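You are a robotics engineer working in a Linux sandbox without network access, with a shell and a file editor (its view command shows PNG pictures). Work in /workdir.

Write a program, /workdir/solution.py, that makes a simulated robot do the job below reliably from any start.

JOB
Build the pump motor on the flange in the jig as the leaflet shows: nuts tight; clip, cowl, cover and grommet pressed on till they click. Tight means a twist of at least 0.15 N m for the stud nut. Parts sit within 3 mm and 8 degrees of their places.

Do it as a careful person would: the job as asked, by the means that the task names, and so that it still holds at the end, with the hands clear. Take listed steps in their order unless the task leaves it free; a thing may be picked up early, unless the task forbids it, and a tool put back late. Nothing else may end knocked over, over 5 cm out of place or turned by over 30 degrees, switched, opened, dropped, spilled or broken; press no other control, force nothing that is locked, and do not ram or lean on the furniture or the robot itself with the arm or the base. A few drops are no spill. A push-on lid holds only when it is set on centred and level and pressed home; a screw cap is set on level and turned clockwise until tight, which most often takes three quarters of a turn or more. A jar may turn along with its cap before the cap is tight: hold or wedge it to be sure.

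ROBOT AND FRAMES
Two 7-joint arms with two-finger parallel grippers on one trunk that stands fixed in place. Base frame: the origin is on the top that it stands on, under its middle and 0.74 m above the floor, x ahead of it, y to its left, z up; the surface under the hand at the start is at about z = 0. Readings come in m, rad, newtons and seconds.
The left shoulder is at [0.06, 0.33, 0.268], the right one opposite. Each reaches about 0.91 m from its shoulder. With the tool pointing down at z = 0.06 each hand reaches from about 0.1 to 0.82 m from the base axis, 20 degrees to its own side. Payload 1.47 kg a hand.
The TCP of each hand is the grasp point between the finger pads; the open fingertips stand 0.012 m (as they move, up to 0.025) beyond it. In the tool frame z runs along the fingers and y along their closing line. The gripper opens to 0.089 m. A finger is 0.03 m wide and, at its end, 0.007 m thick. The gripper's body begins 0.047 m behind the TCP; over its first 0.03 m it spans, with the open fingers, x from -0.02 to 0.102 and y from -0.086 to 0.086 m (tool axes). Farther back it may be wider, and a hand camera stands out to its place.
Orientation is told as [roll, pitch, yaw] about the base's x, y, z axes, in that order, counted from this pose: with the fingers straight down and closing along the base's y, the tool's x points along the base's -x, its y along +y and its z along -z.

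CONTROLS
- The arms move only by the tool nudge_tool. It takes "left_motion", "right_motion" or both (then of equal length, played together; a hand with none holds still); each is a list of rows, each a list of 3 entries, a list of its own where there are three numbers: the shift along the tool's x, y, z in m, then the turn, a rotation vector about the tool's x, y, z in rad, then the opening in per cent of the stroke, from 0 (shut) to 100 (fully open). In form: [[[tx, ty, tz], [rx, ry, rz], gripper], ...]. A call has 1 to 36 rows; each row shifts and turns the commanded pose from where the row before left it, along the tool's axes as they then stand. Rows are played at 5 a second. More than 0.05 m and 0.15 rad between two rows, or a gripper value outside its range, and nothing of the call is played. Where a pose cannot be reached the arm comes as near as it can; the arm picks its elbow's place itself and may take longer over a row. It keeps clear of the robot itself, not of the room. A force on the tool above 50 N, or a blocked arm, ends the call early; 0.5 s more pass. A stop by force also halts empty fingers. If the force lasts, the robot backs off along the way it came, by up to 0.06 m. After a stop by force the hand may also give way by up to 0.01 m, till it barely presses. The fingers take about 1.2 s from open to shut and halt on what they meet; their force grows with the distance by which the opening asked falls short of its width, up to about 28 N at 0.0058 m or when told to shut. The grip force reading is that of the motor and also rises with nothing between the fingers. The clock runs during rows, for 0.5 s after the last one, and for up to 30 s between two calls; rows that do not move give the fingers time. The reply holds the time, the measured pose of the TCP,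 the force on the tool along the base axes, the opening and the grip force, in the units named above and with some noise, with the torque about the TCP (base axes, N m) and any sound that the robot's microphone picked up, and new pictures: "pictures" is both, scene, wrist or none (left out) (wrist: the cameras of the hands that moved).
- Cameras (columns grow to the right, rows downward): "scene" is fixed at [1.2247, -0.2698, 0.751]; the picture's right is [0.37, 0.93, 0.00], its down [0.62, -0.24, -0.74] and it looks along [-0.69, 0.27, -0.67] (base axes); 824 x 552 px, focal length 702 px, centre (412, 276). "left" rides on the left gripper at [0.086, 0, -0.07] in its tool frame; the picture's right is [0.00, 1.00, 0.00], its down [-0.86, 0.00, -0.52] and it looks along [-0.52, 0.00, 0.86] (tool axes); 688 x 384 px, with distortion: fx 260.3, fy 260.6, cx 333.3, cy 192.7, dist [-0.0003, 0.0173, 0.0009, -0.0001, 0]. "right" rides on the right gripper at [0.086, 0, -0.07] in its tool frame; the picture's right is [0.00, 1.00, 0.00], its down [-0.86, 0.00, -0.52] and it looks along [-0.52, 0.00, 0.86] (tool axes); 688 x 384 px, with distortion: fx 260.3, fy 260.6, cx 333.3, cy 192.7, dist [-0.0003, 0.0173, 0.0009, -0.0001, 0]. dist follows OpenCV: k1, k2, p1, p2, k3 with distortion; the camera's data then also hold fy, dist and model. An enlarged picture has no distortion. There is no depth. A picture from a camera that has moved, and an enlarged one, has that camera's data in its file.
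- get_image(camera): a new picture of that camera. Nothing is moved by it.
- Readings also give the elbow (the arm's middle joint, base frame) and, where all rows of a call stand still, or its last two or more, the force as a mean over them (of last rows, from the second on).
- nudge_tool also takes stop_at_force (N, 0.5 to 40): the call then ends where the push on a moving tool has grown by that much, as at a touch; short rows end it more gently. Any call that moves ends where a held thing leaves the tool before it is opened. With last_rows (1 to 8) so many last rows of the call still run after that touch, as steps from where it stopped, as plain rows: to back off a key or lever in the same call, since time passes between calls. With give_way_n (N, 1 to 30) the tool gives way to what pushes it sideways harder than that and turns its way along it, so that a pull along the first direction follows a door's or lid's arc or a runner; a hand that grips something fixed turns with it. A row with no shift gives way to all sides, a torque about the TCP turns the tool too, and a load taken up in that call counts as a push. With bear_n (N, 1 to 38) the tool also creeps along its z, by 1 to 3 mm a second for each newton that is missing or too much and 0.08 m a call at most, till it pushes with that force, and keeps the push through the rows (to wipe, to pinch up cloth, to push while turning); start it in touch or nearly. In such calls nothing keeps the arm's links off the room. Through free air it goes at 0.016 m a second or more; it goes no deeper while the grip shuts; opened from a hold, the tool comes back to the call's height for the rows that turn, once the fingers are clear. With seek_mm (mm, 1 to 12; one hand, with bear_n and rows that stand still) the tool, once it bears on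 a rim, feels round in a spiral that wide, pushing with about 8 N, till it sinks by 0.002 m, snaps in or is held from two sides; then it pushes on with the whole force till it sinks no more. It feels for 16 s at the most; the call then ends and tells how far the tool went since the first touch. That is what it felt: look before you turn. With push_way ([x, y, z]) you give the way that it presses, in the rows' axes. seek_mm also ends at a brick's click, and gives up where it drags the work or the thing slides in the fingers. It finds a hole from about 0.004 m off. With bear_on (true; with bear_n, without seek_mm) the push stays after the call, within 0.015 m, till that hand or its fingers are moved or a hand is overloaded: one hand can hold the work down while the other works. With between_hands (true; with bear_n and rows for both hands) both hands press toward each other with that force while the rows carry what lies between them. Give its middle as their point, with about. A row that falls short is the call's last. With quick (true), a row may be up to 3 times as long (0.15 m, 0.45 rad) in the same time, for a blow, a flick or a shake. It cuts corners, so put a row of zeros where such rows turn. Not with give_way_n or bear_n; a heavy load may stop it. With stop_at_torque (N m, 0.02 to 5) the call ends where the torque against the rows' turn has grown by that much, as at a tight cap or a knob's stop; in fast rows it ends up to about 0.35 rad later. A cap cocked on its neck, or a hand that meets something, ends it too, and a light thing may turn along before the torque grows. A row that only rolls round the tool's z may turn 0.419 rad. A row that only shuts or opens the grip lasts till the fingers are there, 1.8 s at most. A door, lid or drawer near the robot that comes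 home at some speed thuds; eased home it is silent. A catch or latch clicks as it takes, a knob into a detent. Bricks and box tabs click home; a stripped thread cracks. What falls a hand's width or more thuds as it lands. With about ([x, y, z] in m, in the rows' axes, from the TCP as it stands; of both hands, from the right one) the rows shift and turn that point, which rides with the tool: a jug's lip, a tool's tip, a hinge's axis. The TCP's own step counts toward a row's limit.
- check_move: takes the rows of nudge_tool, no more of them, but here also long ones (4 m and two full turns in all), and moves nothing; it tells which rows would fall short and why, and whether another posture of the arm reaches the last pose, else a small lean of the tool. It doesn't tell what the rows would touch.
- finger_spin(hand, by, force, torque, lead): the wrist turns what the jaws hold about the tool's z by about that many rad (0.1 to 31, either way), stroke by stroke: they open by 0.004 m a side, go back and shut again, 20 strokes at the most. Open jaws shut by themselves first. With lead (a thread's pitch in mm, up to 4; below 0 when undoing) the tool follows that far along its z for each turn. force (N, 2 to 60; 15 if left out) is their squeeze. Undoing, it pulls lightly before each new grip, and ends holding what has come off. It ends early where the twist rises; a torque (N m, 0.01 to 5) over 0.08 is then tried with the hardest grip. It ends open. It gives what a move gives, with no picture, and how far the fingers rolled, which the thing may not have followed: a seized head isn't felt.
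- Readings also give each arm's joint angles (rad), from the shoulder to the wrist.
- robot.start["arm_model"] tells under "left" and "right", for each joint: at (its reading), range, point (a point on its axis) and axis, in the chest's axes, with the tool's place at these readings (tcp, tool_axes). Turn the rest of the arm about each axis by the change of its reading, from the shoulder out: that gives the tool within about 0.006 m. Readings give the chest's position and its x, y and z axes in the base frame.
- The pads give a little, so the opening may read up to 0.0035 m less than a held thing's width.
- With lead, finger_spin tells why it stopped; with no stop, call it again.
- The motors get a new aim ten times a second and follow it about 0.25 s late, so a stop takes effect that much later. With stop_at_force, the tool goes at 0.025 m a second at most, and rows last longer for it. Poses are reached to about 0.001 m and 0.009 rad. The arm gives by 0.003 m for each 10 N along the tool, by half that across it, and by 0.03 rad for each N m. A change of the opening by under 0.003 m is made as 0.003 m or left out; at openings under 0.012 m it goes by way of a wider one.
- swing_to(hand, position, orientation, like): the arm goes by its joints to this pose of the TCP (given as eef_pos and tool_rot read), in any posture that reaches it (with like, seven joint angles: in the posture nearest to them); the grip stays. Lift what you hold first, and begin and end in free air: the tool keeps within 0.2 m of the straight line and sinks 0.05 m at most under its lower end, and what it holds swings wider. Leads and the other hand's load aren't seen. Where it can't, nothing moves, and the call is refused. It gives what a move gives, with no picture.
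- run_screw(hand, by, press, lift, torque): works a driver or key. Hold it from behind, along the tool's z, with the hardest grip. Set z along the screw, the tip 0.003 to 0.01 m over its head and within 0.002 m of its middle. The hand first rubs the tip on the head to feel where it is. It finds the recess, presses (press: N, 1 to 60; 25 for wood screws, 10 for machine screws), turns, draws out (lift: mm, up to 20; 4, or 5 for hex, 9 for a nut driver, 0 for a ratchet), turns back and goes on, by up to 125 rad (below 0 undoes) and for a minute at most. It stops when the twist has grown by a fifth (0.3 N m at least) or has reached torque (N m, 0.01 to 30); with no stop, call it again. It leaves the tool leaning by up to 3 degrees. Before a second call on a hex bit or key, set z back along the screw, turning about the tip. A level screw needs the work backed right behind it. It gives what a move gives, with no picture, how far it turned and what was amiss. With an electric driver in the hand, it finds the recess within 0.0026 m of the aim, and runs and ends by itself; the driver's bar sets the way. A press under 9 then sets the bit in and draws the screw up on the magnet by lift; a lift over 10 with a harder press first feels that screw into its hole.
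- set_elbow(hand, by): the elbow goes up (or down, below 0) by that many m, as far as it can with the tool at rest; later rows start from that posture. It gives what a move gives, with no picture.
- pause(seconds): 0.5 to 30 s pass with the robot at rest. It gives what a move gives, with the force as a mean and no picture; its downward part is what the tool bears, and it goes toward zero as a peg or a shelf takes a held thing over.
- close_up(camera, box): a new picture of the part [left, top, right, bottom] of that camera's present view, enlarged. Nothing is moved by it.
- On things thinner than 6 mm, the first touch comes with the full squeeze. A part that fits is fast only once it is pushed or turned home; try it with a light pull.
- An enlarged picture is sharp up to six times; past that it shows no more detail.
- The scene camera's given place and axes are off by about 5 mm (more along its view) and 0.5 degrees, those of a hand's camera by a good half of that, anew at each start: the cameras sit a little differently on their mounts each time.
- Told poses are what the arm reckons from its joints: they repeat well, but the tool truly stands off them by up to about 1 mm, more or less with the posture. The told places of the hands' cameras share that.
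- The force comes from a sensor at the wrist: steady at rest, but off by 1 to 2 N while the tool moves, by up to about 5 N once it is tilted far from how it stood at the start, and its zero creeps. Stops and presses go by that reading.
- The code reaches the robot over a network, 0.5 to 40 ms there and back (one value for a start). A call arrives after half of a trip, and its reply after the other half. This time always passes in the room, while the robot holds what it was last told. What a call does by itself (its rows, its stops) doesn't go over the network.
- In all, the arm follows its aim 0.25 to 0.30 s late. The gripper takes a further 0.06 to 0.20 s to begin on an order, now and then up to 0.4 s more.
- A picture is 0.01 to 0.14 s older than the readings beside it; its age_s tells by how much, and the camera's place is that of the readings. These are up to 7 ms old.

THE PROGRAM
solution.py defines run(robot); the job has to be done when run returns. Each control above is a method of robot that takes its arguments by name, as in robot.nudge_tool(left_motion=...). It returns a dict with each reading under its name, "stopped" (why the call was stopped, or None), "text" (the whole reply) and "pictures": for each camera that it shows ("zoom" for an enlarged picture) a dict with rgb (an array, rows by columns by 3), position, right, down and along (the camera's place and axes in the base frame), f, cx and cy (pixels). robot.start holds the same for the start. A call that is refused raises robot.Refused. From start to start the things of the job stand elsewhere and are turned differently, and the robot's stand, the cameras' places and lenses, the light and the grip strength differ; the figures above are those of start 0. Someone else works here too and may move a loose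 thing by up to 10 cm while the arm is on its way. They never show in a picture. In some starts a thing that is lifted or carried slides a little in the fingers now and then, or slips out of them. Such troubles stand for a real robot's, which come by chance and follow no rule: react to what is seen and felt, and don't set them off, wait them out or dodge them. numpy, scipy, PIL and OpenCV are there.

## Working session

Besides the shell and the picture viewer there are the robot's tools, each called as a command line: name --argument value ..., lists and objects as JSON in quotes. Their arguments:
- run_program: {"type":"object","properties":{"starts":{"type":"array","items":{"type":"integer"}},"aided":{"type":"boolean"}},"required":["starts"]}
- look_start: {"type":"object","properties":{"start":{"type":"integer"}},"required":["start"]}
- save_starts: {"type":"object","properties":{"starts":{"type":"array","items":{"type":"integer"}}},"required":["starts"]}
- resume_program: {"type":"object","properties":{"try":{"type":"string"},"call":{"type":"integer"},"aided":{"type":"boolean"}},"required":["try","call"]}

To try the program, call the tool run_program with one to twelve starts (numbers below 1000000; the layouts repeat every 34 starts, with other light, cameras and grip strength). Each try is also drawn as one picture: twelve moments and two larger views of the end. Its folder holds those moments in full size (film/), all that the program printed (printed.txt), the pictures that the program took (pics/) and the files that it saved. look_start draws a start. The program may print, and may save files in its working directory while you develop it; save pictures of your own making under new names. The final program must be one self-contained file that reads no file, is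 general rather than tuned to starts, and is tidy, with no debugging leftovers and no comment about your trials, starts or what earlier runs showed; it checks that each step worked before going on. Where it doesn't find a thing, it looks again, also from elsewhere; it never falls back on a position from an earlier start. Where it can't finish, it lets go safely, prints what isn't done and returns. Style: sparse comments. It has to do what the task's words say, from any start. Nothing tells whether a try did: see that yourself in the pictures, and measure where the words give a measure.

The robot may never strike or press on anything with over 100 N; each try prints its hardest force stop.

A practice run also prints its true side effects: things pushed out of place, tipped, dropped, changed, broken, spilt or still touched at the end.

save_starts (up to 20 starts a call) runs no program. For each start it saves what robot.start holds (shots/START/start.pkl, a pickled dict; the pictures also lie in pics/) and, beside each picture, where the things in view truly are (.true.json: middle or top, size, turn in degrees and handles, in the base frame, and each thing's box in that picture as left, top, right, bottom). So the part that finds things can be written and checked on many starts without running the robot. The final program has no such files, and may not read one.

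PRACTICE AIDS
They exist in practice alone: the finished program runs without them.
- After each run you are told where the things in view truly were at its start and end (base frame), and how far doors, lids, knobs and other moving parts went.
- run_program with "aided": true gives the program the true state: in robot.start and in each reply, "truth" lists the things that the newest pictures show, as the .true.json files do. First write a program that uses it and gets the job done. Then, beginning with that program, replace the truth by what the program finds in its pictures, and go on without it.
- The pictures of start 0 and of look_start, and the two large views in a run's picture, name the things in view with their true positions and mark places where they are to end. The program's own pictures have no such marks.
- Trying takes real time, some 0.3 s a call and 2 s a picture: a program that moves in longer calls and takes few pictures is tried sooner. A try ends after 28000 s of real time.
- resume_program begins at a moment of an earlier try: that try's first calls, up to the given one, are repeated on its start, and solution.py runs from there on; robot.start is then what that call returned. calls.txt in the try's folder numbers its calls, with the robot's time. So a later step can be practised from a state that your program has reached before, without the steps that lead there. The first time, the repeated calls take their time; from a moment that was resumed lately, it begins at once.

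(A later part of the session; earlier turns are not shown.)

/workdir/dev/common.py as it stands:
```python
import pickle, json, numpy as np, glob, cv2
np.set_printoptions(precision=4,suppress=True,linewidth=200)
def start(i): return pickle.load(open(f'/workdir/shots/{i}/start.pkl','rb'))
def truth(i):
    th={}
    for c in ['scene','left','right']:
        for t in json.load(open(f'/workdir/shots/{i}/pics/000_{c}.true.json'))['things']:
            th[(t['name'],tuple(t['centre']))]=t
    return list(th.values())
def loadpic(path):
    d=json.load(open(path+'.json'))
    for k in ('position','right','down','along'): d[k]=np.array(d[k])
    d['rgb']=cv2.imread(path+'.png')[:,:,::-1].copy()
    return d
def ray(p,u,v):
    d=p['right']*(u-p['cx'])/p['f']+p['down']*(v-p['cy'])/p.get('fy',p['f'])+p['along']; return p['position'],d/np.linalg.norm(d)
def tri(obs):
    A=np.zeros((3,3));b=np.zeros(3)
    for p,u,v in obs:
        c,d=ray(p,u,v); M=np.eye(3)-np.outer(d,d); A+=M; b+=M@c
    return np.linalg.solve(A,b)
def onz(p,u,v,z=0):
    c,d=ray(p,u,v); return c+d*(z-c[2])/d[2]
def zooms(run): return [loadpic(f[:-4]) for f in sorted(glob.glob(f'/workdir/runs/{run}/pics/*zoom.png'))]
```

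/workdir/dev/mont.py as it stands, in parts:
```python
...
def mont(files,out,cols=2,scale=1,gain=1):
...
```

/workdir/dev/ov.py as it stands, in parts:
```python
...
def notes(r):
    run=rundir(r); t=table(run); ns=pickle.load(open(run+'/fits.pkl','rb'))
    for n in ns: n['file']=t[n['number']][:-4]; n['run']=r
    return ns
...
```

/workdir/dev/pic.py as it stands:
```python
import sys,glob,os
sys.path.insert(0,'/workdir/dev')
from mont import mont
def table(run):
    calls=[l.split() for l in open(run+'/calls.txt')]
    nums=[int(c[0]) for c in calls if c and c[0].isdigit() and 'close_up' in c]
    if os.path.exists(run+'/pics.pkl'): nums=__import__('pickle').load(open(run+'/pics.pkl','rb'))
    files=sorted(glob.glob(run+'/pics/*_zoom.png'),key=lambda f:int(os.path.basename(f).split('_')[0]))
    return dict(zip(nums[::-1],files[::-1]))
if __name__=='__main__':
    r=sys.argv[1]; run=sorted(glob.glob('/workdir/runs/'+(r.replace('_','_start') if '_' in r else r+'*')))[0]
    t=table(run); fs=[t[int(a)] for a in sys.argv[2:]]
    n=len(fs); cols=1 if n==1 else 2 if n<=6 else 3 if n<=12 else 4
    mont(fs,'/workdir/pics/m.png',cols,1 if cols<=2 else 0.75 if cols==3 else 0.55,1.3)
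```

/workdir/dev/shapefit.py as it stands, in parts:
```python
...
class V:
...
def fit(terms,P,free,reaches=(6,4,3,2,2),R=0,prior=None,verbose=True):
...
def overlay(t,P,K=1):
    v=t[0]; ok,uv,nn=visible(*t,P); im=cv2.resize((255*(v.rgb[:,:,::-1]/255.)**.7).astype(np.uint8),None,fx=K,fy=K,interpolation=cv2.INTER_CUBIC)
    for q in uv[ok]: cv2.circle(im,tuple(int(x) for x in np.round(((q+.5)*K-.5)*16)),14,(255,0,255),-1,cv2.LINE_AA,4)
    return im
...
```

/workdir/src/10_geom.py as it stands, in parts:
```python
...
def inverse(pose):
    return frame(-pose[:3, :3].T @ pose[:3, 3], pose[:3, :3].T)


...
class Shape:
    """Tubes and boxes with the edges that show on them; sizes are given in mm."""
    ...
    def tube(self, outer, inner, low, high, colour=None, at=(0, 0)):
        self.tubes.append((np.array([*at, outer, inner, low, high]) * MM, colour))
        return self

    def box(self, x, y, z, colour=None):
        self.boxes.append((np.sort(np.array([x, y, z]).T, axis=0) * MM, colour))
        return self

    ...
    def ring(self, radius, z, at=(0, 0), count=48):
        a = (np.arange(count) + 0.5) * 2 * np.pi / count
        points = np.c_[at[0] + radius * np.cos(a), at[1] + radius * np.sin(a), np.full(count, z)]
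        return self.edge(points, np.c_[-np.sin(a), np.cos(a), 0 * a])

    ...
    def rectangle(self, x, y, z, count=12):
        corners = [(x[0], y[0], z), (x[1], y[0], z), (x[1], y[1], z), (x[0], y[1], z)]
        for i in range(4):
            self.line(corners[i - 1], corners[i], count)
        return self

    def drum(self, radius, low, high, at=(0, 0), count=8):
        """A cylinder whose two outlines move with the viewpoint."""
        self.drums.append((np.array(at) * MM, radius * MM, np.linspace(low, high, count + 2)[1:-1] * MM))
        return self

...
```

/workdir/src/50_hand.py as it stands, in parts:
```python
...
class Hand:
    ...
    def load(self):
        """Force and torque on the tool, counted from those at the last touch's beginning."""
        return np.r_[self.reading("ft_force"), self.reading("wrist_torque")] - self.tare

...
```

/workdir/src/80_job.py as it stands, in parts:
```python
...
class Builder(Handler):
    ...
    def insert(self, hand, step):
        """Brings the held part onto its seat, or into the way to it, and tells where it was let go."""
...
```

View /workdir/runs/024_start3/film.png

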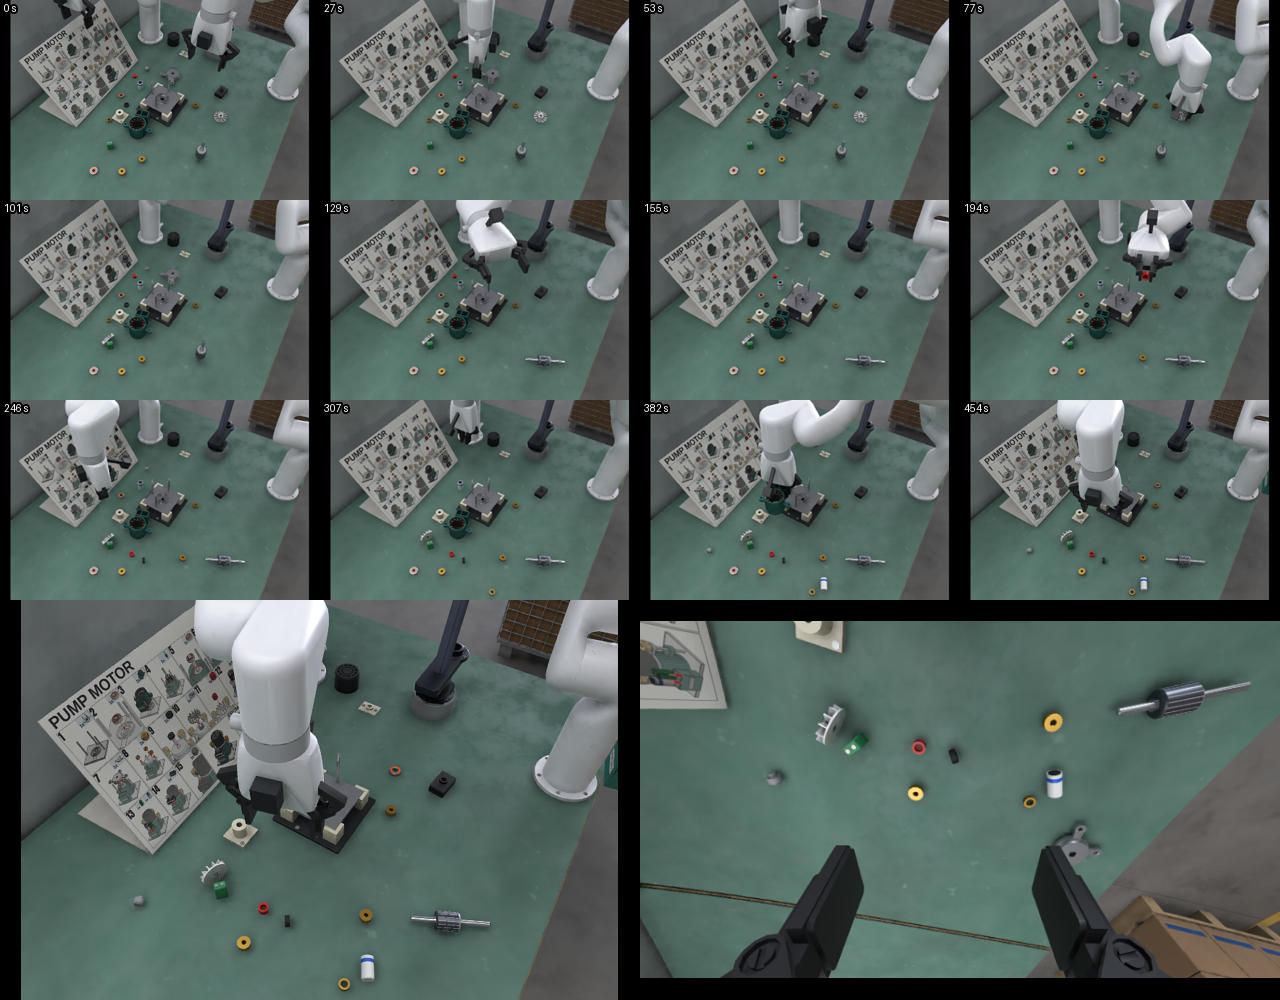

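```bash
cd /workdir && cat dev/mont.py dev/shapefit.py; python3 - <<'E'
import sys; sys.path.insert(0,'dev')
from ov import *
ns=[n for n in notes('024_3') if n['tag']=='under']
print([(n['number'],n['name']) for n in ns])
ims=[]
for n in ns:
    im=cv2.imread(n['file']+'.png'); im=(255*(im/255.)**.65).astype(np.uint8)[:,136:688]
    ims.append(im)
mont(ims[::2]+ims[1::2][:0],'/workdir/pics/m.png',4,0.72)
E
```

```text
import sys,cv2,numpy as np
def mont(files,out,cols=2,scale=1,gain=1):
    ims=[cv2.imread(f) if isinstance(f,str) else f for f in files]
    h=max(i.shape[0] for i in ims); w=max(i.shape[1] for i in ims)
    rows=(len(ims)+cols-1)//cols
    o=np.zeros((rows*h,cols*w,3),np.uint8)
    for k,i in enumerate(ims): o[k//cols*h:k//cols*h+i.shape[0],k%cols*w:k%cols*w+i.shape[1]]=i
    if gain!=1: o=(255*(o/255.)**(1/gain)).astype(np.uint8)
    if scale!=1: o=cv2.resize(o,None,fx=scale,fy=scale,interpolation=cv2.INTER_AREA)
    cv2.imwrite(out,o)
if __name__=='__main__':
    mont(sys.argv[5:],sys.argv[1],int(sys.argv[2]),float(sys.argv[3]),float(sys.argv[4]))
import sys; sys.path.insert(0,'/workdir/dev')
from common import *
exec(open('/workdir/src/10_geom.py').read())
class V:
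    def __init__(s,p,hand=0):
        s.rgb=p['rgb']; s.f=p['f']; s.c=np.array([p['cx'],p['cy']])-.5; s.hand=hand
        s.told=frame(p['position'],Rotation.from_matrix(np.c_[p['right'],p['down'],p['along']]).as_matrix())
        s.im=cv2.GaussianBlur(np.sqrt(s.rgb.astype(np.float32)/255),(0,0),.8); s.shift=np.zeros(2)
    def proj(s,P,cam):
        x=carry(inverse(cam),P); return x[:,:2]/x[:,2:]*s.f+s.c
def samp(im,uv):
    sh=uv.shape[:-1]; uv=uv.reshape(len(uv),-1,2).astype(np.float32)
    return cv2.remap(im,uv[...,0],uv[...,1],cv2.INTER_LINEAR,borderMode=cv2.BORDER_REPLICATE).reshape(*sh,-1)
def profile(v,uv,n,reach):
    s=np.arange(-reach-1,reach+1.01,.5); t=np.c_[-n[:,1],n[:,0]]
    g=uv[:,None,None]+s[None,:,None,None]*n[:,None,None]+np.array([-2,0,2.])[None,None,:,None]*t[:,None,None]
    I=samp(v.im,g).mean(2); return s[1:-1],norm(I[:,2:]-I[:,:-2])
def find(v,uv,n,reach):
    s,g=profile(v,uv,n,reach)
    pk=(g[:,1:-1]>=g[:,:-2])&(g[:,1:-1]>g[:,2:])&(g[:,1:-1]>.006)
    sc=np.where(pk,np.sqrt(g[:,1:-1])*np.exp(-.5*(s[1:-1]/(reach*.6))**2),0); k=sc.argmax(1)+1; i=np.arange(len(k))
    a,b,c=g[i,k-1],g[i,k],g[i,k+1]
    return s[k]+.25*(a-c)/np.minimum(a-2*b+c,-1e-9),np.where(sc.max(1)>0,b,0)
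def cam_of(v,P): return stepped(v.told,np.array([P.get(f'c{v.hand}_{i}',0) for i in range(6)])*np.array([MM,MM,MM,MM*5,MM*5,MM*5]))
def pose_of(P,n): return level(P[n+'.x']*MM,P[n+'.y']*MM,P.get(n+'.z',0)*MM,np.radians(P.get(n+'.a',0)))@frame(axes=turn(np.radians([P.get(n+'.rx',0),P.get(n+'.ry',0),0])))
def geom(v,n,fn,P):
    sh=fn(P); T=pose_of(P,n); cam=cam_of(v,P); p,t=sh.edges(carry(inverse(T),cam[:3,3]))
    return sh,T,cam,carry(T,p),t@T[:3,:3].T
def visible(v,n,fn,P):
    sh,T,cam,p,t=geom(v,n,fn,P); uv=v.proj(p,cam); d=unit(v.proj(p+1e-4*t,cam)-uv)
    ok=~sh.hides(T,cam[:3,3],p,.25*MM)&(uv>5).all(1)&(uv<np.array(v.rgb.shape[1::-1])-5).all(1)
    return ok,uv,np.c_[-d[:,1],d[:,0]]
def coarse(v,n,fn,P,R=25):
    ok,uv,nn=visible(v,n,fn,P); uv,nn=uv[ok],nn[ok]
    im=cv2.GaussianBlur(v.im,(0,0),1); G=np.dstack([cv2.Sobel(im,-1,1,0)/8,cv2.Sobel(im,-1,0,1)/8])
    d=np.mgrid[-R:R+1,-R:R+1].reshape(2,-1).T; g=samp(G[...,:4].copy(),uv[:,None]+d[None]); g2=samp(G[...,2:].copy(),uv[:,None]+d[None])
    e=norm(g[...,:3]*nn[:,0,None,None]+g2[...,1:]*nn[:,1,None,None]); e=(e/(e+.01)).mean(0)
    return d[e.argmax()]
def fit(terms,P,free,reaches=(6,4,3,2,2),R=0,prior=None,verbose=True):
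    P=dict(P); P0=dict(P); shifts=[coarse(*t,P,R) if R else np.zeros(2) for t in terms]
    for it,reach in enumerate(reaches):
        obs=[]
        for t,sf in zip(terms,shifts):
            ok,uv,nn=visible(*t,P); uv=uv[ok]+(sf if it==0 else 0); nn=nn[ok]
            s,g=find(t[0],uv,nn,reach); obs.append((ok,uv+s[:,None]*nn,nn,g/(g+.02)))
        def res(P,only=None):
            out=[]
            for k,(t,(ok,q,nn,w)) in enumerate(zip(terms,obs)):
                if only and (('.' in only and only.split('.')[0]!=t[1])): out.append(base[k]); continue
                _,_,cam,p,_=geom(*t,P); out.append(((t[0].proj(p[ok],cam)-q)*nn).sum(1))
            return out
        w0=np.concatenate([o[3] for o in obs]); base=res(P); r=np.concatenate(base)
        J=np.array([(np.concatenate(res({**P,k:P.get(k,0)+.01},k))-r)/.01 for k in free]).T
        d=np.zeros(len(free)); dp=np.array([P.get(k,0)-P0.get(k,0) for k in free])
        for j in range(8):
            e=r+J@d; sc=max(reach/4,.6)*(4 if it==0 and j<2 else 1); w=w0/(1+(e/sc)**2)**2 if j else w0
            H=J.T@(J*w[:,None])+.05*np.eye(len(free)); d=np.linalg.solve(H,-J.T@(w*r)-.05*dp)
        for k,x in zip(free,d): P[k]=P.get(k,0)+x
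    if verbose:
        sd=np.sqrt(np.diag(np.linalg.inv(H)))*.5
        print('rms',np.sqrt((w*e*e).sum()/w.sum()),'inl',(abs(e[w0>0])<1).mean()); print('  '.join(f'{k}={P[k]:.2f}'+(f'±{s:.1f}' if s>.15 else '') for k,s in zip(free,sd)))
    return P
def overlay(t,P,K=1):
    v=t[0]; ok,uv,nn=visible(*t,P); im=cv2.resize((255*(v.rgb[:,:,::-1]/255.)**.7).astype(np.uint8),None,fx=K,fy=K,interpolation=cv2.INTER_CUBIC)
    for q in uv[ok]: cv2.circle(im,tuple(int(x) for x in np.round(((q+.5)*K-.5)*16)),14,(255,0,255),-1,cv2.LINE_AA,4)
    return im
def rect(v,P,T,z,half,res=.2):
    g=np.mgrid[half:-half:-res,-half:half:res]; p=np.c_[g[1].ravel(),g[0].ravel(),np.full(g[0].size,z)]*MM
    uv=v.proj(carry(T,p),cam_of(v,P)).reshape(*g[0].shape,2)
    im=samp(v.rgb,uv)[:,:,::-1]; im=(255*(im/255.)**.7).astype(np.uint8)
    for k in range(-int(half//10)*10,int(half)+1,10):
        c=int(round((k+half)/res)); im[::4,min(c,im.shape[1]-1)]=(255,0,255); im[min(c,im.shape[0]-1),::4]=(255,0,255)
    return im
from mont import mont
[(105, 'fan'), (116, 'fan'), (139, 'shield'), (141, 'shield'), (174, 'nut'), (176, 'nut'), (194, 'clip'), (196, 'clip'), (214, 'seal'), (216, 'seal'), (237, 'spacer'), (239, 'spacer'), (263, 'bearing'), (265, 'bearing'), (283, 'grommet'), (285, 'grommet'), (314, 'capacitor'), (316, 'capacitor'), (339, 'stator'), (341, 'stator')]
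```

View /workdir/pics/m.png

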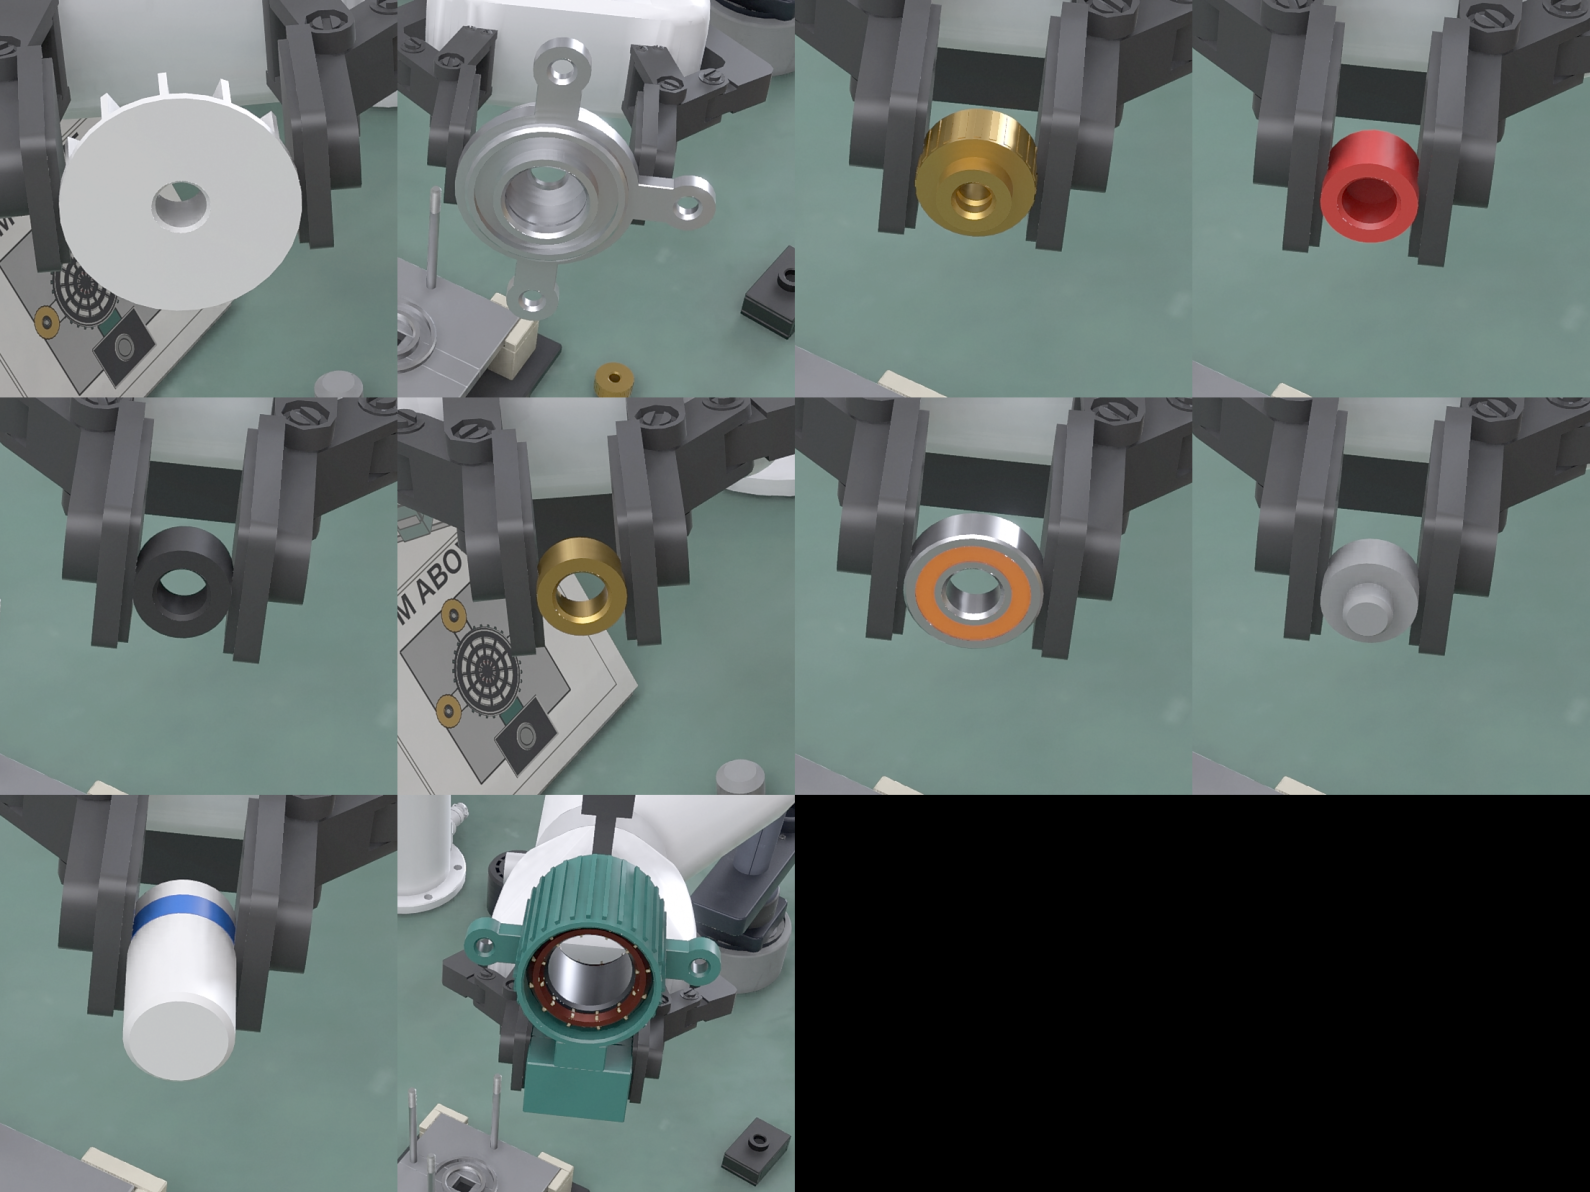

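```bash
cd /workdir && cat > dev/f6.py <<'E'
import sys,pickle,glob; sys.path.insert(0,'/workdir/dev')
from shapefit import *
from pic import table
run='/workdir/runs/024_start3'; t=table(run); ns=[n for n in pickle.load(open(run+'/fits.pkl','rb')) if n['tag']=='under']
def terms(name,fn):
    out=[]
    for k,n in enumerate(x for x in ns if x['name']==name):
        v=V(loadpic(t[n['number']][:-4])); v.told=inverse(n['pose'])@n['camera']; out.append((v,'p%d'%k,fn))
    return out
def go(name,fn,P,free,R=45,yaw=False):
    T=terms(name,fn); P=dict(P); pose=[f'p{k}.{a}' for k in range(2) for a in ['x','y','z','rx','ry']+['a']*yaw]
    for k in range(2): P.update({f'p{k}.x':0,f'p{k}.y':0})
    P=fit(T,P,[p for p in pose if p[-2:] in('.x','.y')],R=R,verbose=False); P=fit(T,P,pose,verbose=False); print(name); P=fit(T,P,pose+free,(4,3,2,2),verbose=False); print({k:round(P[k],2) for k in free})
    return [overlay(x,P)[:,136:688] for x in T[:1]]
ims=[]
ims+=go('nut',lambda P:Shape().tube(11.1,3.3,P['h'],14).tube(P['r'],3.3,0,P['h']).ring(11.1,P['h']).ring(11.1,14).drum(11.1,4,14).ring(P['r'],0).ring(P['m'],0).ring(P['r'],P['h']),dict(h=4,r=7,m=4.1),['h','r','m'])
ims+=go('clip',lambda P:Shape().tube(9,4.9,0,11).ring(9,0).ring(9,11).drum(9,0,11).ring(P['m'],0),dict(m=5.8),['m'])
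ims+=go('grommet',lambda P:Shape().tube(9,0,P['h'],13).tube(P['r'],0,1,6).ring(9,P['h']).ring(9,P['t']).drum(9,5,13).ring(P['f'],0).ring(P['r'],1).drum(P['r'],1,5),dict(h=5,r=4.7,f=3.8,t=13),['h','r','f','t'])
ims+=go('capacitor',lambda P:Shape().tube(10.1,0,1,37).ring(P['f'],0).ring(10.1,P['c']).drum(10.1,2,36).ring(10.25,25.8).ring(10.25,31.9),dict(f=9,c=1),['f','c'])
ims+=go('fan',lambda P:Shape().tube(24.5,5,0,2).ring(24.5,0).ring(24.5,2).ring(P['m'],0),dict(m=5.8),['m'])
def sh(P):
    s=Shape().tube(30,13,6,12).tube(P['a'],P['b'],P['z'],6).tube(P['c'],P['d'],0,6).ring(30.05,6).ring(30.05,12).ring(P['a'],P['z']).ring(P['b'],P['z']).ring(P['c'],0).ring(P['d'],0)
    for at in ((46,0),(-46,0),(0,46)): s.tube(9,3.6,6,12,None,at).ring(9.03,6,at,32).ring(P['e'],6,at,24)
    return s
ims+=go('shield',sh,dict(a=25.8,b=23.5,z=2,c=17,d=14,e=4.6),['a','b','z','c','d','e'],yaw=True)
def st(P):
    s=Shape().tube(30,26.1,0,60).ring(30.05,0).ring(P['i'],0).ring(20.84,P['w']).ring(23.7,P['w']).ring(30.05,60).box((-22.5,22.5),(-68,-41.6),(P['z'],48)).rectangle((-22.5,22.5),(-68,-41.6),P['z'])
    for at in ((46,0),(-46,0)): s.tube(9,3.6,24,34,None,at).ring(9,24,at,32).ring(4.67,24,at,24)
    return s
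ims+=go('stator',st,dict(i=27,w=6,z=0),['i','w','z'],yaw=True)
mont(ims,'/workdir/pics/m.png',4,0.8)
E
python3 dev/f6.py
```

```text
nut
{'h': np.float64(4.0), 'r': np.float64(7.06), 'm': np.float64(4.2)}
clip
{'m': np.float64(5.95)}
grommet
{'h': np.float64(4.97), 'r': np.float64(4.61), 'f': np.float64(3.78), 't': np.float64(13.0)}
capacitor
{'f': np.float64(8.9), 'c': np.float64(1.2)}
fan
{'m': np.float64(6.01)}
shield
{'a': np.float64(25.58), 'b': np.float64(23.49), 'z': np.float64(3.04), 'c': np.float64(17.01), 'd': np.float64(14.49), 'e': np.float64(4.76)}
stator
{'i': np.float64(26.56), 'w': np.float64(5.9), 'z': np.float64(-0.17)}
```

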